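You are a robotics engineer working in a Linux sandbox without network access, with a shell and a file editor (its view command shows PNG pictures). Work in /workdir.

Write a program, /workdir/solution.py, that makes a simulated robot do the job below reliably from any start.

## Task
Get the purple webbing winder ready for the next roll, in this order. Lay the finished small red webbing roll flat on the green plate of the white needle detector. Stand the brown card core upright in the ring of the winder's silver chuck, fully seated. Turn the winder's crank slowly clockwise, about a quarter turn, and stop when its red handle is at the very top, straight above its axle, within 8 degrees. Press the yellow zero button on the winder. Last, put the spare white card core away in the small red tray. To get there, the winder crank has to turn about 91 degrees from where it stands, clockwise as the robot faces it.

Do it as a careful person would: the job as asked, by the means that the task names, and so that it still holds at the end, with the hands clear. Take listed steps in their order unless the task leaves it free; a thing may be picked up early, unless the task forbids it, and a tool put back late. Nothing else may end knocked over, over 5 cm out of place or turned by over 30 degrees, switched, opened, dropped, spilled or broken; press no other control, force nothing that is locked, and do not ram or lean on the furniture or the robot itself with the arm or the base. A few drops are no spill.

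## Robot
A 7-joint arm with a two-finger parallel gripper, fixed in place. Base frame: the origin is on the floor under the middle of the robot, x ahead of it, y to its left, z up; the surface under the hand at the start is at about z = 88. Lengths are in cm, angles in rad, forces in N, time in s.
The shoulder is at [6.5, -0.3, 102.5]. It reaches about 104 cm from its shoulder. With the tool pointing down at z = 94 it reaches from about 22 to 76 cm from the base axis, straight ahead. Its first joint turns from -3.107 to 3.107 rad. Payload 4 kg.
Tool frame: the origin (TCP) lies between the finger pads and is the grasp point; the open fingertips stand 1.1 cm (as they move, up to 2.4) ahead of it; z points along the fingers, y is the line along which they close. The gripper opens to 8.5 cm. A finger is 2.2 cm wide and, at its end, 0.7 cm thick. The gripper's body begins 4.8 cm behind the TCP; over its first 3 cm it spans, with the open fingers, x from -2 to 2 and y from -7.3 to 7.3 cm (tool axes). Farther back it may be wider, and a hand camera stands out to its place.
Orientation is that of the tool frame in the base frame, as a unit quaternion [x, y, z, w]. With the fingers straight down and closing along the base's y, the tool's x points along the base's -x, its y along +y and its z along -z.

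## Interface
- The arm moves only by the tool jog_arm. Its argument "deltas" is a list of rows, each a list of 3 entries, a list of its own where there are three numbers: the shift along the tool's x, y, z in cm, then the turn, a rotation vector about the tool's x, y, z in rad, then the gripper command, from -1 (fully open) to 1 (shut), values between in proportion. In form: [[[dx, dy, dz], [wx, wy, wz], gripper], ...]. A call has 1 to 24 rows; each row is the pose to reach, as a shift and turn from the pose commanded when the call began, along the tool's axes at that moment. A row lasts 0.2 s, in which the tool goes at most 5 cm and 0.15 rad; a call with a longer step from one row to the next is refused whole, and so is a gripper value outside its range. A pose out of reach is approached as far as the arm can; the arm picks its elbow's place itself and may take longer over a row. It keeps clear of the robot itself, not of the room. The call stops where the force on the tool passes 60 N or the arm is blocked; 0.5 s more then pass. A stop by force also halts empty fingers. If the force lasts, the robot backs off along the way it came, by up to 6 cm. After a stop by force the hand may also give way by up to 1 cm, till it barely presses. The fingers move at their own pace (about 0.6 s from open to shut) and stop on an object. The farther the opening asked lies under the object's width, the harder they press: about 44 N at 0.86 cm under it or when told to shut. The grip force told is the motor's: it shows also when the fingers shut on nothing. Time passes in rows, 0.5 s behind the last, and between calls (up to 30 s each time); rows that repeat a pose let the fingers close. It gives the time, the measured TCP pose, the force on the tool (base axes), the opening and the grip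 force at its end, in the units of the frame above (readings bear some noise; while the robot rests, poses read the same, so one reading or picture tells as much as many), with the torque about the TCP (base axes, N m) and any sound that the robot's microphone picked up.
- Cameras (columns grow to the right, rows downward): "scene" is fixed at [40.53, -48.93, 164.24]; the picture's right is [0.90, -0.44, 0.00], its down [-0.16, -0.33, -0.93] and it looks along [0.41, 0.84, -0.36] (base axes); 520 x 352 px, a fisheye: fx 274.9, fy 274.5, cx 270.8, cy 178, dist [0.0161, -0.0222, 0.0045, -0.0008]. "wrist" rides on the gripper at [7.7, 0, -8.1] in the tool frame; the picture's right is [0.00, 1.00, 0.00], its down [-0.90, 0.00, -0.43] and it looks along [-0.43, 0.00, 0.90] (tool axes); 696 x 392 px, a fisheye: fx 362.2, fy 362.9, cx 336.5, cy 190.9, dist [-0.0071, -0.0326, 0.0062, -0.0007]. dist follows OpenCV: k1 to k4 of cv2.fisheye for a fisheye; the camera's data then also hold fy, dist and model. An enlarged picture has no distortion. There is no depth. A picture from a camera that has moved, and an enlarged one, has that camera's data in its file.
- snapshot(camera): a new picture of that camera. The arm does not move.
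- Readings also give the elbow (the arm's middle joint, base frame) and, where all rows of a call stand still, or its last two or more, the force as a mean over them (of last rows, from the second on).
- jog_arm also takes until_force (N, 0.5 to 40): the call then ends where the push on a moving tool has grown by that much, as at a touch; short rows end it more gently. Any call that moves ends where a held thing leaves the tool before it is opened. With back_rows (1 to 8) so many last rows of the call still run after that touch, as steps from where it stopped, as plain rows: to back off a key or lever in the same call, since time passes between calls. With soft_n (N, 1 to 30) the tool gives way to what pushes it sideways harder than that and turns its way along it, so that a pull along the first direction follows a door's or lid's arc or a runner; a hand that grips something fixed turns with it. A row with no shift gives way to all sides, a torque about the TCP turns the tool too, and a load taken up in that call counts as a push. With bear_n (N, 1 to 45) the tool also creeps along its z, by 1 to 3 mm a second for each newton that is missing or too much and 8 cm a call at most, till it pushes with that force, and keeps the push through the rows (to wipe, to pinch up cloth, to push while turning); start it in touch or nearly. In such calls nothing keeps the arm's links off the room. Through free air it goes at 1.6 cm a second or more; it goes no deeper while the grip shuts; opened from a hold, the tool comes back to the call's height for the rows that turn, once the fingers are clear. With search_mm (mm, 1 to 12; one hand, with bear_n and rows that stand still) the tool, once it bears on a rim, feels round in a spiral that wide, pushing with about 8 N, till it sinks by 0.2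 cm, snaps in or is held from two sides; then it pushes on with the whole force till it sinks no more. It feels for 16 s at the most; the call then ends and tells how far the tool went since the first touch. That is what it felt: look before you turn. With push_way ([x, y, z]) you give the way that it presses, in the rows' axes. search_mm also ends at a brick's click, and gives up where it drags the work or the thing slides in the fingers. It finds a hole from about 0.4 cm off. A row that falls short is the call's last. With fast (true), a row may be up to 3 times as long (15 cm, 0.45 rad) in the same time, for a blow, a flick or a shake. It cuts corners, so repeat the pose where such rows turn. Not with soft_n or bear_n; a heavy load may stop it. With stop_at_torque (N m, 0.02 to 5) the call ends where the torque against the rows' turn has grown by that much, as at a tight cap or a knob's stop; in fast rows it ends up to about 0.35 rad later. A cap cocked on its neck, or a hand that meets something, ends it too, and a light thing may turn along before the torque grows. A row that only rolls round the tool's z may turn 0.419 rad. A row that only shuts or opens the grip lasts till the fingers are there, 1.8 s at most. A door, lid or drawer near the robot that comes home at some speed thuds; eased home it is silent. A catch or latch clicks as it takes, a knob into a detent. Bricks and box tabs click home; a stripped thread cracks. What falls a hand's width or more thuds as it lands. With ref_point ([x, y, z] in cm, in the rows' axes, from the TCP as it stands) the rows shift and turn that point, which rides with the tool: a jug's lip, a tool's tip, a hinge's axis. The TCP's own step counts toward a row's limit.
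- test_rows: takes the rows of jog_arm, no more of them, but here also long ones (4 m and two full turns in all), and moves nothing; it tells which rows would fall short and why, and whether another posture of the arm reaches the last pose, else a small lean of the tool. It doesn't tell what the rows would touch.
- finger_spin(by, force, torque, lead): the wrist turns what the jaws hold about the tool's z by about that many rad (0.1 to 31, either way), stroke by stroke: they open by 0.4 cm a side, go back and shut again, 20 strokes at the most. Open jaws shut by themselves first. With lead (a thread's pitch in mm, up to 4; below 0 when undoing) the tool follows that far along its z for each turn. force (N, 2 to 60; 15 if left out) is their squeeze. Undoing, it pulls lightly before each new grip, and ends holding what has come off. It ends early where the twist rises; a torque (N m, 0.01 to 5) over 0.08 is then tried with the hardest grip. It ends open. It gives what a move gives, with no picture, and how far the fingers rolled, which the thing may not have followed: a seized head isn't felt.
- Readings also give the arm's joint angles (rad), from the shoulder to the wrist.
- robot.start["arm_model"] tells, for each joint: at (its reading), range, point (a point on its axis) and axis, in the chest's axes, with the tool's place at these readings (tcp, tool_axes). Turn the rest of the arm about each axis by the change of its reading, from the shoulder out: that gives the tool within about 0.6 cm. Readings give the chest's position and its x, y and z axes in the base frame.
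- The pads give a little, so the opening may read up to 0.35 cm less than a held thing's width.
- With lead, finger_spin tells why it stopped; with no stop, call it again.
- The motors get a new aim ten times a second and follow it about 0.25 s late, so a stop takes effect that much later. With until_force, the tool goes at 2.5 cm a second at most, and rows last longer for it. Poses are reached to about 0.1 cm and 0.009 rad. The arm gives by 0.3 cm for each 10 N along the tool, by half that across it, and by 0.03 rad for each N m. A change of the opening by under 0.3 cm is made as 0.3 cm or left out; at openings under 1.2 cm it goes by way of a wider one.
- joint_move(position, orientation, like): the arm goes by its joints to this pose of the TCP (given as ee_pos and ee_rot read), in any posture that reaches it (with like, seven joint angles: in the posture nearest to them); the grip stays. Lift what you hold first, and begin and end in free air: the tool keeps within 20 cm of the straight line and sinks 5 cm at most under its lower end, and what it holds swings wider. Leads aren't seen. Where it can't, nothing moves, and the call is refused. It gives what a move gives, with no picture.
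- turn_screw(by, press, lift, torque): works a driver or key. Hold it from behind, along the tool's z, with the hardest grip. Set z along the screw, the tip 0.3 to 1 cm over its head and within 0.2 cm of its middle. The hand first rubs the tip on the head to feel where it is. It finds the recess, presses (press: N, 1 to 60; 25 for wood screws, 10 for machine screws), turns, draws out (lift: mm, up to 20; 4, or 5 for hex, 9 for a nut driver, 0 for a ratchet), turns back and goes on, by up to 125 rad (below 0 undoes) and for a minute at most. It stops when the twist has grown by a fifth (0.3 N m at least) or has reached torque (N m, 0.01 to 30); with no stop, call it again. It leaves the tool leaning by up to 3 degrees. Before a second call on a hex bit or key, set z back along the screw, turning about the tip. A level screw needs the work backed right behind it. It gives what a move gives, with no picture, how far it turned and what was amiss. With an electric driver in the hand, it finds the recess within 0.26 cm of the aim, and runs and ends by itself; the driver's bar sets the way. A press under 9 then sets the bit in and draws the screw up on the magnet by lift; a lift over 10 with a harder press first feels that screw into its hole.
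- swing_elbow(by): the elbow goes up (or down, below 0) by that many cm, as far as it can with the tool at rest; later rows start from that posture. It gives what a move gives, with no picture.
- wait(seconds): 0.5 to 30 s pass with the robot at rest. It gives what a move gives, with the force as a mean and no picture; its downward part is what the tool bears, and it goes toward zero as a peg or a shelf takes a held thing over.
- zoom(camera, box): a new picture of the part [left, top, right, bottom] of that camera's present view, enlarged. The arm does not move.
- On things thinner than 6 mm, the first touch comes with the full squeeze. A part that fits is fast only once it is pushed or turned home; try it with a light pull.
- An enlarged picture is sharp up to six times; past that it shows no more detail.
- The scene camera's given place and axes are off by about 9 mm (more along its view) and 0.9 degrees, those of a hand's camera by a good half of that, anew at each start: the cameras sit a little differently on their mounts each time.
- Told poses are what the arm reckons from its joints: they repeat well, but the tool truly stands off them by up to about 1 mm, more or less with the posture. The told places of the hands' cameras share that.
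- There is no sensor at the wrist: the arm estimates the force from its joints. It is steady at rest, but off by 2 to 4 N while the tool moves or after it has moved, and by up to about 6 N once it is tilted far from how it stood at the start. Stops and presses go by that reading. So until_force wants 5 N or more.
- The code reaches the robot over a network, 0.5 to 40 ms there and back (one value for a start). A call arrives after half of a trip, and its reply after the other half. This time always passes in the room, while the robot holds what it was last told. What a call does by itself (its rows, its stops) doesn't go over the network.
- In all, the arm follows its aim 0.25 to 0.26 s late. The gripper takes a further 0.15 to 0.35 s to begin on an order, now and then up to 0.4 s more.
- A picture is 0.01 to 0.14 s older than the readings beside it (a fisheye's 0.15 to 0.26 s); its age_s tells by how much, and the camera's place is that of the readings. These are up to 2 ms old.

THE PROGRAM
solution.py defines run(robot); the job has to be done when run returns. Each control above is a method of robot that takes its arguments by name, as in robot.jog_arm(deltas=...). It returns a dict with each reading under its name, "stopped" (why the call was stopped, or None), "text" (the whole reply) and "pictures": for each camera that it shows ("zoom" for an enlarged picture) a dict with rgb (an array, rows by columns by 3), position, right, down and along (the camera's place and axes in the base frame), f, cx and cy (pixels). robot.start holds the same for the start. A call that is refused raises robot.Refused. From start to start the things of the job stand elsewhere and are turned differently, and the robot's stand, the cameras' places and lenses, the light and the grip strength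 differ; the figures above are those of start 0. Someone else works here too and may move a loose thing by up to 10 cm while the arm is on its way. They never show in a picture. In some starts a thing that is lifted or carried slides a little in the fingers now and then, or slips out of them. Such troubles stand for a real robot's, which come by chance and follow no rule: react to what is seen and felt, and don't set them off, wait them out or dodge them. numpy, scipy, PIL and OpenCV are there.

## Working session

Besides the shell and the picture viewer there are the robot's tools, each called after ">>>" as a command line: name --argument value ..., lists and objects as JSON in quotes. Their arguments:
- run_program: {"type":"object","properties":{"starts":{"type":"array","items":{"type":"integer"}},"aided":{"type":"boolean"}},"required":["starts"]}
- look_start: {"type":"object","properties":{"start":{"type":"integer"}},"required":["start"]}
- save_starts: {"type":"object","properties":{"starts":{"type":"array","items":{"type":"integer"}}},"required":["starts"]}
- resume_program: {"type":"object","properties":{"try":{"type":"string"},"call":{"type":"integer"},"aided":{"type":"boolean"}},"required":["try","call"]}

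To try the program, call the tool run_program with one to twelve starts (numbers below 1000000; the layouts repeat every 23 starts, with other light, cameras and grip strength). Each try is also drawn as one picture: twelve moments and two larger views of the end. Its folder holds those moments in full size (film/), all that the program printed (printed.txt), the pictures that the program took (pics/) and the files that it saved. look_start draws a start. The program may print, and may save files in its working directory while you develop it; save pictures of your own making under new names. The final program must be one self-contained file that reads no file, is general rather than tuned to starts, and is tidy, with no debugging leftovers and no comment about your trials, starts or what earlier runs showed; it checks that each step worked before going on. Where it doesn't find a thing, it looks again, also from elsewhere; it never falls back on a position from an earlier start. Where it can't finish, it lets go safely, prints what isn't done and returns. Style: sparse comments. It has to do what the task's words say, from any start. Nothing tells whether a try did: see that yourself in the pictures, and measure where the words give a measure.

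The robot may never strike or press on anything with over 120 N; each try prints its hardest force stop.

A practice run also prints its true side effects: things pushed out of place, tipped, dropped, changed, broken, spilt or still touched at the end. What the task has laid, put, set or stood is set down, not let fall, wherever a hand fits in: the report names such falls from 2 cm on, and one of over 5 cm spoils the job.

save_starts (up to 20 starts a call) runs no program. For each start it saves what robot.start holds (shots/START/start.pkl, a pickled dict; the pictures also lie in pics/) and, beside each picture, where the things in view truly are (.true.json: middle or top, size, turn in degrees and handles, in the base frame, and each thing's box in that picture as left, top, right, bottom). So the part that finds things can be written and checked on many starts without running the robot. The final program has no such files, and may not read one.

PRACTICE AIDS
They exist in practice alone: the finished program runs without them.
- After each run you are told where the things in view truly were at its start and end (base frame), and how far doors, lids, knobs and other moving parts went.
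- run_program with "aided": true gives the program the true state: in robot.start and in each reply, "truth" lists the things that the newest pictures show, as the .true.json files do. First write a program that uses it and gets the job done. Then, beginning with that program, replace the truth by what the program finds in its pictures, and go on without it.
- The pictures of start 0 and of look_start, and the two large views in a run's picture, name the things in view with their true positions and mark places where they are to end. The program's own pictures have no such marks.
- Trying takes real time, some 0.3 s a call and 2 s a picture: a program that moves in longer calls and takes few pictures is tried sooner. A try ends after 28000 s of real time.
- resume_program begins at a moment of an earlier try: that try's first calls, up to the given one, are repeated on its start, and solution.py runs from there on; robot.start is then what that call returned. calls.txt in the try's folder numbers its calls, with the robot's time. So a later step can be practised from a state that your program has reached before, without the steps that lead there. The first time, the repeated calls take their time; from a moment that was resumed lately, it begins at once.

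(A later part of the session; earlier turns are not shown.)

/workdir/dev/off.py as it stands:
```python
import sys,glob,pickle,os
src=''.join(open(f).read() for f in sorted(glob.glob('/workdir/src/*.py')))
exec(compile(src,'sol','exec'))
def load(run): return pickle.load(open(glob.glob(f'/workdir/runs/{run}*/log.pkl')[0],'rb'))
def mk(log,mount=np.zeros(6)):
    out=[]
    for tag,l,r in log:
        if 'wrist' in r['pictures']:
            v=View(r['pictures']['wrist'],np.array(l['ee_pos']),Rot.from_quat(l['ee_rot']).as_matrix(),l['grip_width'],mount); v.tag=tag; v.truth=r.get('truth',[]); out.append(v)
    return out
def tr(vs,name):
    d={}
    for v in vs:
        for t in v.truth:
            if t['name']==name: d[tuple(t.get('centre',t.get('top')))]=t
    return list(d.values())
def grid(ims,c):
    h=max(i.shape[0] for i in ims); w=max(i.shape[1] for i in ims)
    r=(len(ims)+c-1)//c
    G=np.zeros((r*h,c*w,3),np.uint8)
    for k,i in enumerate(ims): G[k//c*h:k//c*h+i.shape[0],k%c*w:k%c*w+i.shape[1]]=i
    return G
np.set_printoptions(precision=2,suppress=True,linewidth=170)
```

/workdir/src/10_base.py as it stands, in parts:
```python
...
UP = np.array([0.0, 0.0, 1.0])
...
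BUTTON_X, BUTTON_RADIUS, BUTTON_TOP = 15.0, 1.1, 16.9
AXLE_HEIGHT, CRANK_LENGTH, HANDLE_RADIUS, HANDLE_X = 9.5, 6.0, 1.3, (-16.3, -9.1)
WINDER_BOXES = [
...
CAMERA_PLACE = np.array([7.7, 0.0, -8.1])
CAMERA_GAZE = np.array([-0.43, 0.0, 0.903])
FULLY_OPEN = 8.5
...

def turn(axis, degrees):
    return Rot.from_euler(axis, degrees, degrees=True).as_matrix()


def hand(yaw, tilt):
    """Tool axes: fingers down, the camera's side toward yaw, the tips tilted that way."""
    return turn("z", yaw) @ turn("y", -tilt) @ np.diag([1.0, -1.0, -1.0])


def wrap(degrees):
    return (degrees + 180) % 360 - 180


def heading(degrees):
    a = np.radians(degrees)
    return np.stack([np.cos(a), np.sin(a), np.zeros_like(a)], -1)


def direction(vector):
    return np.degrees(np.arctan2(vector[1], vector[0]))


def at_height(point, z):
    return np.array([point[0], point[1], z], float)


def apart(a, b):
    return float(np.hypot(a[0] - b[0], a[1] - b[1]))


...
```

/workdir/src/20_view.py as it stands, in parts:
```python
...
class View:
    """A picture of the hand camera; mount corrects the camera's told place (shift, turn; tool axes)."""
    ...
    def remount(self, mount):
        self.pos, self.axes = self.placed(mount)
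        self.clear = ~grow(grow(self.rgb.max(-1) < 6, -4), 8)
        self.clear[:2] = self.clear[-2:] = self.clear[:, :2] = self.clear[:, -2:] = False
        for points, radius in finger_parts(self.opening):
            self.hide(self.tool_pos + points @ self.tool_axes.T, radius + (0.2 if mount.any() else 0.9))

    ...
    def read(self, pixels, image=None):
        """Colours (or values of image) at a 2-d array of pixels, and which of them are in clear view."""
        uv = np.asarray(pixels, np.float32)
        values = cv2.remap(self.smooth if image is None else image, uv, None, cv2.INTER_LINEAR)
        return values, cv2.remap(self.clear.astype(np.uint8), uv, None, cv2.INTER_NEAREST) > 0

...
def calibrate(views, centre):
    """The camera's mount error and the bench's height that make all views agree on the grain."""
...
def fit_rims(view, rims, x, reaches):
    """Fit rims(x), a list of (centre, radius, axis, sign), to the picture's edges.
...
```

```bash
cd /workdir && cat > src/30_arm.py <<'E'


class Arm:
    """Moves the tool through poses, each a pair of position and axes in the base frame."""

    def __init__(self, robot):
        self.robot, self.now, self.opening = robot, robot.start, FULLY_OPEN
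        model = robot.start["arm_model"]
        joints = np.array(model["point"])
        self.shoulder = np.array(robot.start["chest position"]) + [*joints[0, :2], joints[1, 2]]
        self.links = np.linalg.norm(np.diff([*joints[[1, 3, 5]], model["tcp"]], axis=0), axis=1)

    @property
    def pose(self):
        return Pose(np.array(self.now["ee_pos"], float), Rot.from_quat(self.now["ee_rot"]).as_matrix())

    def bearing(self, point):
        return direction(point[:2] - self.shoulder[:2])

    def posture(self, pose):
        """Joint angles that reach the pose with the elbow up, or None."""
        upper, fore, tool = self.links
        to_wrist = pose.pos - tool * pose.axes[:, 2] - self.shoulder
        far = np.linalg.norm(to_wrist)
        if not 26 < far < upper + fore - 0.8 or np.hypot(*to_wrist[:2]) < 12:
            return None
        q1 = np.arctan2(to_wrist[1], to_wrist[0])
        q2 = np.arccos(to_wrist[2] / far) - np.arccos((upper ** 2 + far ** 2 - fore ** 2) / (2 * upper * far))
        q4 = np.pi - np.arccos((upper ** 2 + fore ** 2 - far ** 2) / (2 * upper * fore))
        wrist = turn("y", -np.degrees(q2 + q4)) @ turn("z", -np.degrees(q1)) @ pose.axes * [-1, -1, 1]
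        q5, q6, q7 = (-np.arctan2(wrist[1, 2], wrist[0, 2]), np.arccos(np.clip(wrist[2, 2], -1, 1)),
                      -np.arctan2(wrist[2, 1], -wrist[2, 0]))
        if abs(q5) < 2.0 and 0.25 < q6 < 1.99 and abs(q7) < 2.85:
            return [float(q) for q in (q1, q2, 0, q4, q5, q6, q7)]
        return None

    def reaches(self, poses):
        return all(self.posture(pose) for pose in poses)

    def within_reach(self, pose):
        """The pose, shifted toward or away from the robot as far as the arm needs."""
        for shift in sorted(range(-30, 31), key=abs):
            near = pose.shifted(shift * heading(self.bearing(pose.pos)))
            if self.posture(near):
                return near
        return pose

    def polar(self, pose):
        yaw, pitch, lean = Rot.from_matrix(pose.axes * [1, -1, -1]).as_euler("ZYX", degrees=True)
        bearing = self.bearing(pose.pos)
        return np.array([apart(pose.pos, self.shoulder), bearing, pose.pos[2], wrap(yaw - bearing), -pitch, lean])

    def between(self, first, last, step=3.0):
        """Rows from one pose to another, on an arc round the arm's first joint."""
        a, b = self.polar(first), self.polar(last)
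        d = b - a
        length = np.linalg.norm([d[0], np.radians(d[1]) * max(a[0], b[0]), d[2]])
        n = int(max(length / step, (abs(d[1] + d[3]) + abs(d[4]) + abs(d[5])) / 7.5)) + 1
        return [Pose(at_height(self.shoulder + r * heading(bearing), z), hand(bearing + yaw, tilt, lean))
                for r, bearing, z, yaw, tilt, lean in np.linspace(a, b, n + 1)[1:]]

    def through(self, *poses):
        return [row for a, b in zip(poses, poses[1:]) for row in self.between(a, b)]

    def follow(self, poses, **options):
        """Returns whether the tool got to the last pose without a stop."""
        grip = float(np.clip(1 - 2 * self.opening / FULLY_OPEN, -1, 1))
        for i in range(0, len(poses), 24):
            pos, axes = self.pose
            rows = [[(axes.T @ (p - pos)).tolist(), Rot.from_matrix(axes.T @ r).as_rotvec().tolist(), grip]
                    for p, r in poses[i:i + 24]]
            self.now = self.robot.jog_arm(deltas=rows, **options)
            if self.now["stopped"]:
                return False
        return True

    def move(self, pose, step=3.0, **options):
        return self.follow(self.between(self.pose, pose, step), **options)

    def swing(self, pose):
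        self.now = self.robot.joint_move(position=pose.pos.tolist(), like=self.posture(pose),
                                         orientation=Rot.from_matrix(pose.axes).as_quat().tolist())

    def grip(self, opening):
        self.opening = opening
        self.follow([self.pose] * 2)
        return self.now["grip_width"]

    def look(self, mount):
        self.follow([self.pose])  # a picture is older than its readings, so the arm has to be at rest
        return View(self.robot.snapshot(camera="wrist")["pictures"]["wrist"], *self.pose, self.now["grip_width"], mount)

    def viewpoint(self, target, distance, yaw, tilt):
        """A pose from which the camera looks at the target; yaw counts from the target's bearing."""
        axes = hand(self.bearing(target) + yaw, tilt)
        return self.within_reach(Pose(target - axes @ (CAMERA_PLACE + distance * CAMERA_GAZE), axes))
E
python3 - <<'E'
import re
s=open('/workdir/src/10_base.py').read()
s=s.replace('''def turn(axis, degrees):
    return Rot.from_euler(axis, degrees, degrees=True).as_matrix()


def hand(yaw, tilt):
    """Tool axes: fingers down, the camera's side toward yaw, the tips tilted that way."""
    return turn("z", yaw) @ turn("y", -tilt) @ np.diag([1.0, -1.0, -1.0])
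''','''class Pose(namedtuple("Pose", "pos axes")):
    def shifted(self, by):
        return Pose(self.pos + by, self.axes)

    def carry(self, points):
        return self.pos + points @ self.axes.T


def turn(axis, degrees):
    c, s = np.cos(np.radians(degrees)), np.sin(np.radians(degrees))
    return np.roll([[1, 0, 0], [0, c, -s], [0, s, c]], "xyz".index(axis), (0, 1))


def hand(yaw, tilt, lean=0.0):
    """Tool axes: fingers down, the camera's side toward yaw, the tips tilted that way."""
    return turn("z", yaw) @ turn("y", -tilt) @ turn("x", lean) * [1, -1, -1]
''')
s=s.replace("(-16.3, -9.1)","(-17.5, -9.7)")
open('/workdir/src/10_base.py','w').write(s)
E
cat > dev/rec.py <<'E'

import pickle as _pk
class Rec:
    """dev: records snapshots with the last reading"""
    def __init__(s, robot):
        s._r=robot; s.start=robot.start; s.Refused=robot.Refused; s.log=[]; s.last=robot.start; s.tag=''
    def __getattr__(s, name):
        f=getattr(s._r,name)
        def g(**k):
            r=f(**k)
            if name in('snapshot','zoom'): s.log.append((s.tag,s.last,r))
            elif 'ee_pos' in r:
                s.last=r
                extra=[x for x in r['text'].split('\n') if x.split(':')[0] not in ('time_s','ee_pos','ee_rot','wrist_force','torque','grip_width','gripper_force','joint angles','elbow','chest position','chest axes',"joints allow a turn about the tool's z of")]
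                s.trace.append((name,len(k.get('deltas',[])),{a:b for a,b in k.items() if a!='deltas'},r['time_s'],r['ee_pos'],r['wrist_force'],r['grip_width'],r['joint angles'],extra,len(s.log)))
            return r
        return g
    trace=[]
    def save(s):
        _pk.dump(s.log,open('log.pkl','wb'))
        open('trace.txt','w').write('\n'.join(' '.join(map(str,t)) for t in s.trace))
def T(r,name): return [t for t in r.get('truth',[]) if t['name']==name]
E
cat > dev/e7.py <<'E'
def run(robot):
    robot=Rec(robot); a=Arm(robot); m=np.zeros(6)
    try:
        c = np.array(T(robot.start,'small webbing roll')[0]['centre']); c[2]=88
        if a.pose.pos[2]<120: a.move(a.pose.shifted(8*UP))
        a.swing(Pose(np.array([40.,10,134]),hand(0,28))); a.look(m)
        for t,d,yaw,tilt in ((c+[-12,8,0],42,70,18),(c+[-3,0,6],38,-10,50),(c+[-12,8,0],42,-80,18),(c+[2,-40,3],42,0,42)):
            a.move(a.viewpoint(t,d,yaw,tilt)); a.look(m)
    finally: robot.save()
E
cat src/*.py dev/rec.py dev/e7.py > solution.py
python3 - <<'E'
exec(open('/workdir/dev/off.py').read())
import pickle
class R: start=pickle.load(open('/workdir/shots/0/start.pkl','rb'))
a=Arm(R); g={}; exec(open('/workdir/dev/arm.py').read(),g); b=g['Arm'](R)
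rng=np.random.default_rng(0); bad=0
for k in range(500):
    p=rng.uniform([20,-30,90],[70,50,130]); yaw,tilt,lean=rng.uniform([-180,-40,-40],[180,60,40]); r=hand(yaw,tilt,lean)
    assert np.allclose(hand(yaw,tilt),g['hand'](yaw,tilt))
    q=a.posture(Pose(p,r)); q2=b.posture(p,r)
    if q and q2: assert np.allclose(q,q2,atol=1e-6),(q,q2)
    elif q or q2: bad+=1
    e=a.between(a.pose,Pose(p,r))[-1]; assert np.allclose(e.pos,p) and np.allclose(e.axes,r)
print(bad)
E
```

```text
6
```

>>> run_program --starts '[9,18,0,8,15,4,20,1,5,7]' --aided true

```text
start 9: the program ran to its end; ended at 27 s after 15 calls; force stops 0; side effects: none; picture: runs/010_start9/film.png
truly, at the start (base frame, cm): small webbing roll middle [60.8, 32.0, 101.8], turned 179.0 degrees; needle detector plate top [76.8, -13.0, 94.3], turned -90.0 degrees; card core middle [41.4, 36.4, 90.7], turned -134.0 degrees; winder chuck top [60.8, 32.0, 99.4], turned -1.0 degrees; winder crank middle [49.1, 36.0, 97.4], turned to 88.9 degrees (shut 0.0, open 360.0); webbing winder zero button middle [75.8, 32.0, 104.5], slid to -0.0 (shut 0.0, open 0.4); card core middle [42.6, 56.6, 90.7], turned -131.0 degrees; red tray middle [37.3, -6.6, 90.7], turned -33.0 degrees
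truly, at the end (base frame, cm): small webbing roll middle [60.8, 32.0, 101.8], turned 179.0 degrees; needle detector plate top [76.8, -13.0, 94.3], turned -90.0 degrees; card core middle [41.4, 36.4, 90.7], turned -134.0 degrees; winder chuck top [60.8, 32.0, 99.4], turned -1.0 degrees; winder crank middle [49.1, 36.0, 97.4], turned to 88.9 degrees (shut 0.0, open 360.0); webbing winder zero button middle [75.8, 32.0, 104.5], slid to -0.0 (shut 0.0, open 0.4); card core middle [42.6, 56.6, 90.7], turned -131.0 degrees; red tray middle [37.3, -6.6, 90.7], turned -33.0 degrees; detector gain dial middle [90.7, -5.5, 101.5], turned to 0.0 degrees (shut 0.0, open 140.0); detector test card middle [36.0, -34.0, 88.4], turned -90.0 degrees; winder chuck middle [60.8, 32.0, 99.5], turned to 88.9 degrees (shut 0.0, open 360.0); needle detector power switch middle [90.7, 3.0, 101.5], turned to 0.0 degrees (shut 0.0, open 90.0)
truly, parts that move: winder crank turns from 0 (shut) to 360 (open) degrees: 88.9 at the start, 88.9 to 88.9 on the way, 88.9 at the end; webbing winder zero button slides from 0 (shut) to 4 (open) mm: -0 at the start, -0 to -0 on the way, -0 at the end; winder chuck turns from 0 (shut) to 360 (open) degrees: 88.9 at the start, 88.9 to 88.9 on the way, 88.9 at the end; counting scale sample button slides from 0 (shut) to 4 (open) mm: -0 at the start, -0 to -0 on the way, -0 at the end; sample size dial turns from 0 (shut) to 140 (open) degrees: 0 at the start, 0 to 0 on the way, 0 at the end; detector gain dial turns from 0 (shut) to 140 (open) degrees: 0 at the start, 0 to 0 on the way, 0 at the end; needle detector power switch turns from 0 (shut) to 90 (open) degrees: 0 at the start, 0 to 0 on the way, 0 at the end

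start 18: the program ran to its end; ended at 31 s after 16 calls; force stops 0; side effects: none; picture: runs/010_start18/film.png
truly, at the start (base frame, cm): small webbing roll middle [60.8, 27.0, 101.8], turned 179.0 degrees; needle detector plate top [76.8, -18.0, 94.3], turned -90.0 degrees; card core middle [55.0, 56.7, 90.7], turned -28.0 degrees; winder chuck top [60.8, 27.0, 99.4], turned -1.0 degrees; winder crank middle [49.1, 31.0, 97.4], turned to 88.9 degrees (shut 0.0, open 360.0); webbing winder zero button middle [75.8, 27.0, 104.5], slid to -0.0 (shut 0.0, open 0.4); card core middle [49.5, 47.6, 90.7], turned 40.0 degrees; red tray middle [41.8, 22.0, 90.7], turned 109.0 degrees; winder chuck middle [60.8, 27.0, 99.5], turned to 88.9 degrees (shut 0.0, open 360.0); detector test card middle [38.6, -39.0, 88.4], turned -90.0 degrees
truly, at the end (base frame, cm): small webbing roll middle [60.8, 27.0, 101.8], turned 179.0 degrees; needle detector plate top [76.8, -18.0, 94.3], turned -90.0 degrees; card core middle [55.0, 56.7, 90.7], turned -28.0 degrees; winder chuck top [60.8, 27.0, 99.4], turned -1.0 degrees; winder crank middle [49.1, 31.0, 97.4], turned to 88.9 degrees (shut 0.0, open 360.0); webbing winder zero button middle [75.8, 27.0, 104.5], slid to -0.0 (shut 0.0, open 0.4); card core middle [49.5, 47.6, 90.7], turned 40.0 degrees; red tray middle [41.8, 22.0, 90.7], turned 109.0 degrees; winder chuck middle [60.8, 27.0, 99.5], turned to 88.9 degrees (shut 0.0, open 360.0); detector gain dial middle [90.7, -10.5, 101.5], turned to 0.0 degrees (shut 0.0, open 140.0); detector test card middle [38.6, -39.0, 88.4], turned -90.0 degrees
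truly, parts that move: winder crank turns from 0 (shut) to 360 (open) degrees: 88.9 at the start, 88.9 to 88.9 on the way, 88.9 at the end; webbing winder zero button slides from 0 (shut) to 4 (open) mm: -0 at the start, -0 to -0 on the way, -0 at the end; winder chuck turns from 0 (shut) to 360 (open) degrees: 88.9 at the start, 88.9 to 88.9 on the way, 88.9 at the end; counting scale sample button slides from 0 (shut) to 4 (open) mm: -0 at the start, -0 to -0 on the way, -0 at the end; sample size dial turns from 0 (shut) to 140 (open) degrees: 0 at the start, 0 to 0 on the way, 0 at the end; detector gain dial turns from 0 (shut) to 140 (open) degrees: 0 at the start, 0 to 0 on the way, 0 at the end

start 0: the program ran to its end; ended at 29 s after 15 calls; force stops 0; side effects: none; picture: runs/010_start0/film.png
truly, at the start (base frame, cm): small webbing roll middle [55.8, 27.0, 101.8], turned 179.0 degrees; needle detector plate top [71.8, -18.0, 94.3], turned -90.0 degrees; card core middle [39.4, 30.4, 90.7], turned 159.0 degrees; winder crank middle [44.1, 31.0, 97.4], turned to 88.9 degrees (shut 0.0, open 360.0); webbing winder zero button middle [70.8, 27.0, 104.5], slid to -0.0 (shut 0.0, open 0.4); card core middle [38.0, 44.0, 90.7], turned -85.0 degrees; red tray middle [37.9, -23.1, 90.7], turned -12.0 degrees; winder chuck middle [55.8, 27.0, 99.5], turned to 88.9 degrees (shut 0.0, open 360.0)
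truly, at the end (base frame, cm): small webbing roll middle [55.8, 27.0, 101.8], turned 179.0 degrees; needle detector plate top [71.8, -18.0, 94.3], turned -90.0 degrees; card core middle [39.4, 30.4, 90.7], turned 159.0 degrees; winder chuck top [55.8, 27.0, 99.4], turned -1.0 degrees; winder crank middle [44.1, 31.0, 97.4], turned to 88.9 degrees (shut 0.0, open 360.0); webbing winder zero button middle [70.8, 27.0, 104.5], slid to -0.0 (shut 0.0, open 0.4); card core middle [38.0, 44.0, 90.7], turned -85.0 degrees; red tray middle [37.9, -23.1, 90.7], turned -12.0 degrees; winder chuck middle [55.8, 27.0, 99.5], turned to 88.9 degrees (shut 0.0, open 360.0); detector gain dial middle [85.6, -10.5, 101.5], turned to 0.0 degrees (shut 0.0, open 140.0); needle detector power switch middle [85.7, -2.0, 101.5], turned to 0.0 degrees (shut 0.0, open 90.0)
truly, parts that move: winder crank turns from 0 (shut) to 360 (open) degrees: 88.9 at the start, 88.9 to 88.9 on the way, 88.9 at the end; webbing winder zero button slides from 0 (shut) to 4 (open) mm: -0 at the start, -0 to -0 on the way, -0 at the end; winder chuck turns from 0 (shut) to 360 (open) degrees: 88.9 at the start, 88.9 to 88.9 on the way, 88.9 at the end; winder chuck turns from 0 (shut) to 360 (open) degrees: 88.9 at the start, 88.9 to 88.9 on the way, 88.9 at the end; counting scale sample button slides from 0 (shut) to 4 (open) mm: -0 at the start, -0 to -0 on the way, -0 at the end; sample size dial turns from 0 (shut) to 140 (open) degrees: 0 at the start, 0 to 0 on the way, 0 at the end; counting scale power switch turns from 0 (shut) to 90 (open) degrees: 0 at the start, 0 to 0 on the way, 0 at the end; detector gain dial turns from 0 (shut) to 140 (open) degrees: 0 at the start, 0 to 0 on the way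, 0 at the end

start 8: the program ran to its end; ended at 32 s after 15 calls; force stops 0; side effects: none; picture: runs/010_start8/film.png
truly, at the start (base frame, cm): small webbing roll middle [50.8, 27.0, 101.8], turned 179.0 degrees; needle detector plate top [66.8, -18.0, 94.3], turned -90.0 degrees; card core middle [23.2, 46.8, 90.7], turned -65.0 degrees; winder chuck top [50.8, 27.0, 99.4], turned -1.0 degrees; winder crank middle [39.1, 31.0, 97.4], turned to 88.9 degrees (shut 0.0, open 360.0); webbing winder zero button middle [65.8, 27.0, 104.5], slid to -0.0 (shut 0.0, open 0.4); card core middle [65.1, 42.4, 90.7], turned -118.0 degrees; red tray middle [27.7, 18.0, 90.7], turned 92.0 degrees; winder chuck middle [50.8, 27.0, 99.5], turned to 88.9 degrees (shut 0.0, open 360.0)
truly, at the end (base frame, cm): small webbing roll middle [50.8, 27.0, 101.8], turned 179.0 degrees; needle detector plate top [66.8, -18.0, 94.3], turned -90.0 degrees; card core middle [23.2, 46.8, 90.7], turned -65.0 degrees; winder chuck top [50.8, 27.0, 99.4], turned -1.0 degrees; winder crank middle [39.1, 31.0, 97.4], turned to 88.9 degrees (shut 0.0, open 360.0); webbing winder zero button middle [65.8, 27.0, 104.5], slid to -0.0 (shut 0.0, open 0.4); card core middle [65.1, 42.4, 90.7], turned -118.0 degrees; red tray middle [27.7, 18.0, 90.7], turned 92.0 degrees; winder chuck middle [50.8, 27.0, 99.5], turned to 88.9 degrees (shut 0.0, open 360.0); detector test card middle [39.2, -39.0, 88.4], turned -90.0 degrees; detector gain dial middle [80.7, -10.5, 101.5], turned to 0.0 degrees (shut 0.0, open 140.0); needle detector power switch middle [80.7, -2.0, 101.5], turned to 0.0 degrees (shut 0.0, open 90.0)
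truly, parts that move: winder crank turns from 0 (shut) to 360 (open) degrees: 88.9 at the start, 88.9 to 88.9 on the way, 88.9 at the end; webbing winder zero button slides from 0 (shut) to 4 (open) mm: -0 at the start, -0 to -0 on the way, -0 at the end; winder chuck turns from 0 (shut) to 360 (open) degrees: 88.9 at the start, 88.9 to 88.9 on the way, 88.9 at the end; counting scale sample button slides from 0 (shut) to 4 (open) mm: -0 at the start, -0 to -0 on the way, -0 at the end; sample size dial turns from 0 (shut) to 140 (open) degrees: 0 at the start, 0 to 0 on the way, 0 at the end; counting scale power switch turns from 0 (shut) to 90 (open) degrees: 0 at the start, 0 to 0 on the way, 0 at the end; detector gain dial turns from 0 (shut) to 140 (open) degrees: 0 at the start, 0 to 0 on the way, 0 at the end; needle detector power switch turns from 0 (shut) to 90 (open) degrees: 0 at the start, 0 to 0 on the way, 0 at the end

start 15: the program ran to its end; ended at 28 s after 15 calls; force stops 0; side effects: none; picture: runs/010_start15/film.png
truly, at the start (base frame, cm): small webbing roll middle [60.8, 22.0, 101.8], turned 179.0 degrees; needle detector plate top [76.8, -23.0, 94.3], turned -90.0 degrees; card core middle [40.0, 27.5, 90.7], turned 76.0 degrees; winder chuck top [60.8, 22.0, 99.4], turned -1.0 degrees; winder crank middle [49.1, 26.0, 97.4], turned to 88.9 degrees (shut 0.0, open 360.0); webbing winder zero button middle [75.8, 22.0, 104.5], slid to -0.0 (shut 0.0, open 0.4); card core middle [65.6, 36.8, 90.7], turned 170.0 degrees; red tray middle [38.8, -6.3, 90.7], turned 38.0 degrees; winder chuck middle [60.8, 22.0, 99.5], turned to 88.9 degrees (shut 0.0, open 360.0)
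truly, at the end (base frame, cm): small webbing roll middle [60.8, 22.0, 101.8], turned 179.0 degrees; needle detector plate top [76.8, -23.0, 94.3], turned -90.0 degrees; card core middle [40.0, 27.5, 90.7], turned 76.0 degrees; winder chuck top [60.8, 22.0, 99.4], turned -1.0 degrees; winder crank middle [49.1, 26.0, 97.4], turned to 88.9 degrees (shut 0.0, open 360.0); webbing winder zero button middle [75.8, 22.0, 104.5], slid to -0.0 (shut 0.0, open 0.4); card core middle [65.6, 36.8, 90.7], turned 170.0 degrees; red tray middle [38.8, -6.3, 90.7], turned 38.0 degrees; winder chuck middle [60.8, 22.0, 99.5], turned to 88.9 degrees (shut 0.0, open 360.0); detector gain dial middle [90.6, -15.5, 101.5], turned to 0.0 degrees (shut 0.0, open 140.0); detector test card middle [45.0, -44.0, 88.4], turned -90.0 degrees; needle detector power switch middle [90.7, -7.0, 101.5], turned to 0.0 degrees (shut 0.0, open 90.0)
truly, parts that move: winder crank turns from 0 (shut) to 360 (open) degrees: 88.9 at the start, 88.9 to 88.9 on the way, 88.9 at the end; webbing winder zero button slides from 0 (shut) to 4 (open) mm: -0 at the start, -0 to -0 on the way, -0 at the end; winder chuck turns from 0 (shut) to 360 (open) degrees: 88.9 at the start, 88.9 to 88.9 on the way, 88.9 at the end; counting scale sample button slides from 0 (shut) to 4 (open) mm: -0 at the start, -0 to -0 on the way, -0 at the end; sample size dial turns from 0 (shut) to 140 (open) degrees: 0 at the start, 0 to 0 on the way, 0 at the end; detector gain dial turns from 0 (shut) to 140 (open) degrees: 0 at the start, 0 to 0 on the way, 0 at the end; needle detector power switch turns from 0 (shut) to 90 (open) degrees: 0 at the start, 0 to 0 on the way, 0 at the end

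start 4: the program ran to its end; ended at 30 s after 15 calls; force stops 0; side effects: none; picture: runs/010_start4/film.png
truly, at the start (base frame, cm): small webbing roll middle [50.8, 27.0, 101.8], turned 179.0 degrees; needle detector plate top [66.8, -18.0, 94.3], turned -90.0 degrees; card core middle [34.9, 46.8, 90.7], turned 138.0 degrees; winder chuck top [50.8, 27.0, 99.4], turned -1.0 degrees; winder crank middle [39.1, 31.0, 97.4], turned to 88.9 degrees (shut 0.0, open 360.0); webbing winder zero button middle [65.8, 27.0, 104.5], slid to -0.0 (shut 0.0, open 0.4); card core middle [58.0, 42.8, 90.7], turned 51.0 degrees; red tray middle [32.6, -1.3, 90.7], turned -124.0 degrees; winder chuck middle [50.8, 27.0, 99.5], turned to 88.9 degrees (shut 0.0, open 360.0)
truly, at the end (base frame, cm): small webbing roll middle [50.8, 27.0, 101.8], turned 179.0 degrees; needle detector plate top [66.8, -18.0, 94.3], turned -90.0 degrees; card core middle [34.9, 46.8, 90.7], turned 138.0 degrees; winder chuck top [50.8, 27.0, 99.4], turned -1.0 degrees; winder crank middle [39.1, 31.0, 97.4], turned to 88.9 degrees (shut 0.0, open 360.0); webbing winder zero button middle [65.8, 27.0, 104.5], slid to -0.0 (shut 0.0, open 0.4); card core middle [58.0, 42.8, 90.7], turned 51.0 degrees; red tray middle [32.6, -1.3, 90.7], turned -124.0 degrees; detector test card middle [41.4, -39.0, 88.4], turned -90.0 degrees; winder chuck middle [50.8, 27.0, 99.5], turned to 88.9 degrees (shut 0.0, open 360.0); detector gain dial middle [80.6, -10.5, 101.5], turned to 0.0 degrees (shut 0.0, open 140.0); needle detector power switch middle [80.7, -2.0, 101.5], turned to 0.0 degrees (shut 0.0, open 90.0)
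truly, parts that move: winder crank turns from 0 (shut) to 360 (open) degrees: 88.9 at the start, 88.9 to 88.9 on the way, 88.9 at the end; webbing winder zero button slides from 0 (shut) to 4 (open) mm: -0 at the start, -0 to -0 on the way, -0 at the end; winder chuck turns from 0 (shut) to 360 (open) degrees: 88.9 at the start, 88.9 to 88.9 on the way, 88.9 at the end; counting scale sample button slides from 0 (shut) to 4 (open) mm: -0 at the start, -0 to -0 on the way, -0 at the end; sample size dial turns from 0 (shut) to 140 (open) degrees: 0 at the start, 0 to 0 on the way, 0 at the end; detector gain dial turns from 0 (shut) to 140 (open) degrees: 0 at the start, 0 to 0 on the way, 0 at the end; needle detector power switch turns from 0 (shut) to 90 (open) degrees: 0 at the start, 0 to 0 on the way, 0 at the end

start 20: the program ran to its end; ended at 29 s after 15 calls; force stops 0; side effects: none; picture: runs/010_start20/film.png
truly, at the start (base frame, cm): small webbing roll middle [55.8, 27.0, 101.8], turned 179.0 degrees; needle detector plate top [71.8, -18.0, 94.3], turned -90.0 degrees; card core middle [43.0, 26.8, 90.7], turned 132.0 degrees; winder chuck top [55.8, 27.0, 99.4], turned -1.0 degrees; winder crank middle [44.1, 31.0, 97.4], turned to 88.9 degrees (shut 0.0, open 360.0); webbing winder zero button middle [70.8, 27.0, 104.5], slid to -0.0 (shut 0.0, open 0.4); card core middle [30.3, 44.5, 90.7], turned -67.0 degrees; red tray middle [39.0, -13.4, 90.7], turned 168.0 degrees; winder chuck middle [55.8, 27.0, 99.5], turned to 88.9 degrees (shut 0.0, open 360.0)
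truly, at the end (base frame, cm): small webbing roll middle [55.8, 27.0, 101.8], turned 179.0 degrees; needle detector plate top [71.8, -18.0, 94.3], turned -90.0 degrees; card core middle [43.0, 26.8, 90.7], turned 132.0 degrees; winder chuck top [55.8, 27.0, 99.4], turned -1.0 degrees; winder crank middle [44.1, 31.0, 97.4], turned to 88.9 degrees (shut 0.0, open 360.0); webbing winder zero button middle [70.8, 27.0, 104.5], slid to -0.0 (shut 0.0, open 0.4); red tray middle [39.0, -13.4, 90.7], turned 168.0 degrees; detector test card middle [43.4, -39.0, 88.4], turned -90.0 degrees; winder chuck middle [55.8, 27.0, 99.5], turned to 88.9 degrees (shut 0.0, open 360.0); detector gain dial middle [85.6, -10.5, 101.5], turned to 0.0 degrees (shut 0.0, open 140.0); needle detector power switch middle [85.7, -2.0, 101.5], turned to 0.0 degrees (shut 0.0, open 90.0)
truly, parts that move: winder crank turns from 0 (shut) to 360 (open) degrees: 88.9 at the start, 88.9 to 88.9 on the way, 88.9 at the end; webbing winder zero button slides from 0 (shut) to 4 (open) mm: -0 at the start, -0 to -0 on the way, -0 at the end; winder chuck turns from 0 (shut) to 360 (open) degrees: 88.9 at the start, 88.9 to 88.9 on the way, 88.9 at the end; counting scale sample button slides from 0 (shut) to 4 (open) mm: -0 at the start, -0 to -0 on the way, -0 at the end; sample size dial turns from 0 (shut) to 140 (open) degrees: 0 at the start, 0 to 0 on the way, 0 at the end; detector gain dial turns from 0 (shut) to 140 (open) degrees: 0 at the start, 0 to 0 on the way, 0 at the end; needle detector power switch turns from 0 (shut) to 90 (open) degrees: 0 at the start, 0 to 0 on the way, 0 at the end

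start 1: the program ran to its end; ended at 28 s after 15 calls; force stops 0; side effects: none; picture: runs/010_start1/film.png
truly, at the start (base frame, cm): small webbing roll middle [60.8, 22.0, 101.8], turned 179.0 degrees; needle detector plate top [76.8, -23.0, 94.3], turned -90.0 degrees; card core middle [33.2, 39.5, 90.7], turned -131.0 degrees; winder chuck top [60.8, 22.0, 99.4], turned -1.0 degrees; winder crank middle [49.1, 26.0, 97.4], turned to 88.9 degrees (shut 0.0, open 360.0); webbing winder zero button middle [75.8, 22.0, 104.5], slid to -0.0 (shut 0.0, open 0.4); card core middle [54.4, 40.8, 90.7], turned -68.0 degrees; red tray middle [43.8, -22.5, 90.7], turned -113.0 degrees; winder chuck middle [60.8, 22.0, 99.5], turned to 88.9 degrees (shut 0.0, open 360.0)
truly, at the end (base frame, cm): small webbing roll middle [60.8, 22.0, 101.8], turned 179.0 degrees; needle detector plate top [76.8, -23.0, 94.3], turned -90.0 degrees; card core middle [33.2, 39.5, 90.7], turned -131.0 degrees; winder chuck top [60.8, 22.0, 99.4], turned -1.0 degrees; winder crank middle [49.1, 26.0, 97.4], turned to 88.9 degrees (shut 0.0, open 360.0); webbing winder zero button middle [75.8, 22.0, 104.5], slid to -0.0 (shut 0.0, open 0.4); card core middle [54.4, 40.8, 90.7], turned -68.0 degrees; red tray middle [43.8, -22.5, 90.7], turned -113.0 degrees; winder chuck middle [60.8, 22.0, 99.5], turned to 88.9 degrees (shut 0.0, open 360.0); detector gain dial middle [90.6, -15.5, 101.5], turned to 0.0 degrees (shut 0.0, open 140.0); detector test card middle [45.7, -44.0, 88.4], turned -90.0 degrees; needle detector power switch middle [90.7, -7.0, 101.5], turned to 0.0 degrees (shut 0.0, open 90.0)
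truly, parts that move: winder crank turns from 0 (shut) to 360 (open) degrees: 88.9 at the start, 88.9 to 88.9 on the way, 88.9 at the end; webbing winder zero button slides from 0 (shut) to 4 (open) mm: -0 at the start, -0 to -0 on the way, -0 at the end; winder chuck turns from 0 (shut) to 360 (open) degrees: 88.9 at the start, 88.9 to 88.9 on the way, 88.9 at the end; counting scale sample button slides from 0 (shut) to 4 (open) mm: -0 at the start, -0 to -0 on the way, -0 at the end; sample size dial turns from 0 (shut) to 140 (open) degrees: 0 at the start, 0 to 0 on the way, 0 at the end; detector gain dial turns from 0 (shut) to 140 (open) degrees: 0 at the start, 0 to 0 on the way, 0 at the end; needle detector power switch turns from 0 (shut) to 90 (open) degrees: 0 at the start, 0 to 0 on the way, 0 at the end

start 5: the program ran to its end; ended at 28 s after 15 calls; force stops 0; side effects: none; picture: runs/010_start5/film.png
truly, at the start (base frame, cm): small webbing roll middle [55.8, 22.0, 101.8], turned 179.0 degrees; needle detector plate top [71.8, -23.0, 94.3], turned -90.0 degrees; card core middle [37.6, 43.3, 90.7], turned -36.0 degrees; winder chuck top [55.8, 22.0, 99.4], turned -1.0 degrees; winder crank middle [44.1, 26.0, 97.4], turned to 88.9 degrees (shut 0.0, open 360.0); webbing winder zero button middle [70.8, 22.0, 104.5], slid to -0.0 (shut 0.0, open 0.4); card core middle [40.3, 30.1, 90.7], turned -96.0 degrees; red tray middle [47.0, -11.3, 90.7], turned -177.0 degrees
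truly, at the end (base frame, cm): small webbing roll middle [55.8, 22.0, 101.8], turned 179.0 degrees; needle detector plate top [71.8, -23.0, 94.3], turned -90.0 degrees; card core middle [37.6, 43.3, 90.7], turned -36.0 degrees; winder chuck top [55.8, 22.0, 99.4], turned -1.0 degrees; winder crank middle [44.1, 26.0, 97.4], turned to 88.9 degrees (shut 0.0, open 360.0); webbing winder zero button middle [70.8, 22.0, 104.5], slid to -0.0 (shut 0.0, open 0.4); card core middle [40.3, 30.1, 90.7], turned -96.0 degrees; red tray middle [47.0, -11.3, 90.7], turned -177.0 degrees; winder chuck middle [55.8, 22.0, 99.5], turned to 88.9 degrees (shut 0.0, open 360.0); detector gain dial middle [85.6, -15.5, 101.5], turned to 0.0 degrees (shut 0.0, open 140.0); needle detector power switch middle [85.7, -7.0, 101.5], turned to 0.0 degrees (shut 0.0, open 90.0)
truly, parts that move: winder crank turns from 0 (shut) to 360 (open) degrees: 88.9 at the start, 88.9 to 88.9 on the way, 88.9 at the end; webbing winder zero button slides from 0 (shut) to 4 (open) mm: -0 at the start, -0 to -0 on the way, -0 at the end; winder chuck turns from 0 (shut) to 360 (open) degrees: 88.9 at the start, 88.9 to 88.9 on the way, 88.9 at the end; counting scale sample button slides from 0 (shut) to 4 (open) mm: -0 at the start, -0 to -0 on the way, -0 at the end; sample size dial turns from 0 (shut) to 140 (open) degrees: 0 at the start, 0 to 0 on the way, 0 at the end; detector gain dial turns from 0 (shut) to 140 (open) degrees: 0 at the start, 0 to 0 on the way, 0 at the end; needle detector power switch turns from 0 (shut) to 90 (open) degrees: 0 at the start, 0 to 0 on the way, 0 at the end

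start 7: the program ran to its end; ended at 31 s after 15 calls; force stops 0; side effects: none; picture: runs/010_start7/film.png
truly, at the start (base frame, cm): small webbing roll middle [50.8, 27.0, 101.8], turned 179.0 degrees; needle detector plate top [66.8, -18.0, 94.3], turned -90.0 degrees; card core middle [35.8, 23.4, 90.7], turned 30.0 degrees; winder chuck top [50.8, 27.0, 99.4], turned -1.0 degrees; winder crank middle [39.1, 31.0, 97.4], turned to 88.9 degrees (shut 0.0, open 360.0); webbing winder zero button middle [65.8, 27.0, 104.5], slid to -0.0 (shut 0.0, open 0.4); card core middle [25.2, 52.5, 90.7], turned -107.0 degrees; red tray middle [33.7, -10.3, 90.7], turned -109.0 degrees; winder chuck middle [50.8, 27.0, 99.5], turned to 88.9 degrees (shut 0.0, open 360.0)
truly, at the end (base frame, cm): small webbing roll middle [50.8, 27.0, 101.8], turned 179.0 degrees; needle detector plate top [66.8, -18.0, 94.3], turned -90.0 degrees; card core middle [35.8, 23.4, 90.7], turned 30.0 degrees; winder chuck top [50.8, 27.0, 99.4], turned -1.0 degrees; winder crank middle [39.1, 31.0, 97.4], turned to 88.9 degrees (shut 0.0, open 360.0); webbing winder zero button middle [65.8, 27.0, 104.5], slid to -0.0 (shut 0.0, open 0.4); card core middle [25.2, 52.5, 90.7], turned -107.0 degrees; red tray middle [33.7, -10.3, 90.7], turned -109.0 degrees; winder chuck middle [50.8, 27.0, 99.5], turned to 88.9 degrees (shut 0.0, open 360.0); detector gain dial middle [80.6, -10.5, 101.5], turned to 0.0 degrees (shut 0.0, open 140.0); needle detector power switch middle [80.7, -2.0, 101.5], turned to 0.0 degrees (shut 0.0, open 90.0)
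truly, parts that move: winder crank turns from 0 (shut) to 360 (open) degrees: 88.9 at the start, 88.9 to 88.9 on the way, 88.9 at the end; webbing winder zero button slides from 0 (shut) to 4 (open) mm: -0 at the start, -0 to -0 on the way, -0 at the end; winder chuck turns from 0 (shut) to 360 (open) degrees: 88.9 at the start, 88.9 to 88.9 on the way, 88.9 at the end; counting scale sample button slides from 0 (shut) to 4 (open) mm: -0 at the start, -0 to -0 on the way, -0 at the end; sample size dial turns from 0 (shut) to 140 (open) degrees: 0 at the start, 0 to 0 on the way, 0 at the end; detector gain dial turns from 0 (shut) to 140 (open) degrees: 0 at the start, 0 to 0 on the way, 0 at the end; needle detector power switch turns from 0 (shut) to 90 (open) degrees: 0 at the start, 0 to 0 on the way, 0 at the end
```

```bash
cd /workdir && cat > t3.py <<'E'
exec(open('dev/off.py').read())
import time
for d in sorted(glob.glob('runs/010_*')):
    run=d.split('/')[1]
    V=mk(pickle.load(open(d+'/log.pkl','rb'))); S=V[:4]; c=np.array(tr(S,'small webbing roll')[0]['centre'])
    t=time.time(); m,z,n=calibrate(S,c+[-12,0,0])
    for v in V: v.remount(m)
    E=[]
    for v in S:
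        for p in [np.array(t['centre'])+[0,0,2.8] for t in tr(S,'card core')]+[at_height(c,103.1)]:
            x,q=fit_rims(v,lambda x:[(at_height(x,p[2]),x[2],UP,1)],[*p[:2],1.9],(.6,.3))
            if q[0][1]>.9 and abs(x[2]-1.9)<.15: E.append(x-[*p[:2],0])
    E=np.array(E)
    print(run,m[:3],np.degrees(m[3:]),round(z,2),n,V[0].picture['age_s'],'| mean',E.mean(0),'sd',E.std(0),len(E))
E
python3 t3.py
```

```text
010_start0 [ 0.58  0.06 -0.75] [ 0.28 -0.14 -0.76] 87.86 219 0.217 | mean [0.03 0.03 1.89] sd [0.02 0.05 0.03] 9
010_start1 [ 0.26 -0.09  0.41] [-0.29 -0.31  0.96] 87.96 343 0.209 | mean [ 0.14 -0.06  1.85] sd [0.05 0.02 0.03] 9
010_start15 [-0.41 -0.07  0.02] [-0.23 -0.17 -0.43] 88.0 159 0.218 | mean [-0.04 -0.09  1.9 ] sd [0.02 0.03 0.02] 10
010_start18 [-0.31  0.13  0.07] [ 0.24 -0.36 -0.17] 87.9 203 0.176 | mean [-0.22  0.    1.88] sd [0.1  0.08 0.02] 10
010_start20 [-0.48  0.28  0.68] [ 0.14 -0.45 -0.09] 87.89 226 0.216 | mean [-0.17 -0.02  1.89] sd [0.05 0.04 0.02] 9
010_start4 [-0.64  0.38 -0.37] [0.08 0.02 0.14] 88.02 152 0.229 | mean [-0.01  0.17  1.86] sd [0.03 0.02 0.04] 11
010_start5 [ 0.23  0.04 -0.24] [ 0.41 -0.37  0.36] 88.11 215 0.179 | mean [-0.17  0.03  1.88] sd [0.03 0.03 0.04] 6
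010_start7 [-0.28 -0.08  0.02] [ 0.1   0.3  -0.09] 88.06 168 0.209 | mean [-0.13 -0.06  1.9 ] sd [0.06 0.04 0.02] 8
010_start8 [-0.25 -0.62  0.14] [-0.38 -0.45 -0.41] 88.04 306 0.185 | mean [-0.02  0.01  1.88] sd [0.03 0.02 0.03] 10
010_start9 [-0.46  0.42  0.4 ] [ 0.57 -0.78  0.58] 87.84 214 0.237 | mean [-0.2  -0.12  1.86] sd [0.06 0.09 0.03] 8
```

```bash
cd /workdir
sed 's/m,z,n=calibrate/m,z,n=calibrate/' t3.py > t4.py && python3 - <<'E'
s=open('/workdir/t4.py').read()
s=s.replace("import time","import time\nexec(src.replace('x[6] - BENCH_GUESS]','1000*(x[6] - BENCH_GUESS)]'))")
open('/workdir/t4.py','w').write(s)
E
python3 t4.py; python3 - <<'E'
exec(open('/workdir/dev/off.py').read())
ims=[]
for run in('010_start0','010_start18','010_start15'):
    V=mk(load(run)); ims+=[V[i].rgb[:,:,::-1] for i in (0,2,4)]
cv2.imwrite('/workdir/v/a.png',grid(ims,3))
E
```

```text
010_start0 [ 0.72  0.08 -0.78] [ 0.26 -0.28 -0.64] 88.0 229 0.217 | mean [0.05 0.06 1.9 ] sd [0.02 0.04 0.03] 9
010_start1 [ 0.28 -0.07  0.41] [-0.29 -0.33  0.99] 88.0 341 0.209 | mean [ 0.15 -0.06  1.85] sd [0.05 0.02 0.03] 9
010_start15 [-0.42 -0.06  0.03] [-0.22 -0.16 -0.43] 88.0 160 0.218 | mean [-0.04 -0.09  1.9 ] sd [0.02 0.03 0.02] 10
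010_start18 [-0.32  0.14 -0.01] [ 0.24 -0.32 -0.15] 88.0 202 0.176 | mean [-0.21  0.03  1.89] sd [0.09 0.05 0.02] 10
010_start20 [-0.39  0.28  0.63] [ 0.1  -0.54 -0.01] 88.0 228 0.216 | mean [-0.17 -0.01  1.9 ] sd [0.03 0.03 0.02] 9
010_start4 [-0.63  0.37 -0.36] [0.07 0.01 0.15] 88.0 151 0.229 | mean [-0.01  0.17  1.86] sd [0.03 0.02 0.04] 11
010_start5 [ 0.17  0.03 -0.21] [ 0.43 -0.31  0.28] 88.0 208 0.179 | mean [-0.18 -0.    1.88] sd [0.03 0.03 0.04] 6
010_start7 [-0.31 -0.08  0.03] [ 0.11  0.33 -0.11] 88.0 155 0.209 | mean [-0.13 -0.07  1.9 ] sd [0.07 0.05 0.02] 8
010_start8 [-0.29 -0.62  0.15] [-0.37 -0.42 -0.43] 88.0 314 0.185 | mean [-0.03  0.01  1.88] sd [0.02 0.01 0.03] 10
010_start9 [-0.43  0.44  0.29] [ 0.57 -0.78  0.65] 88.0 210 0.237 | mean [-0.2  -0.08  1.87] sd [0.05 0.07 0.04] 8
```

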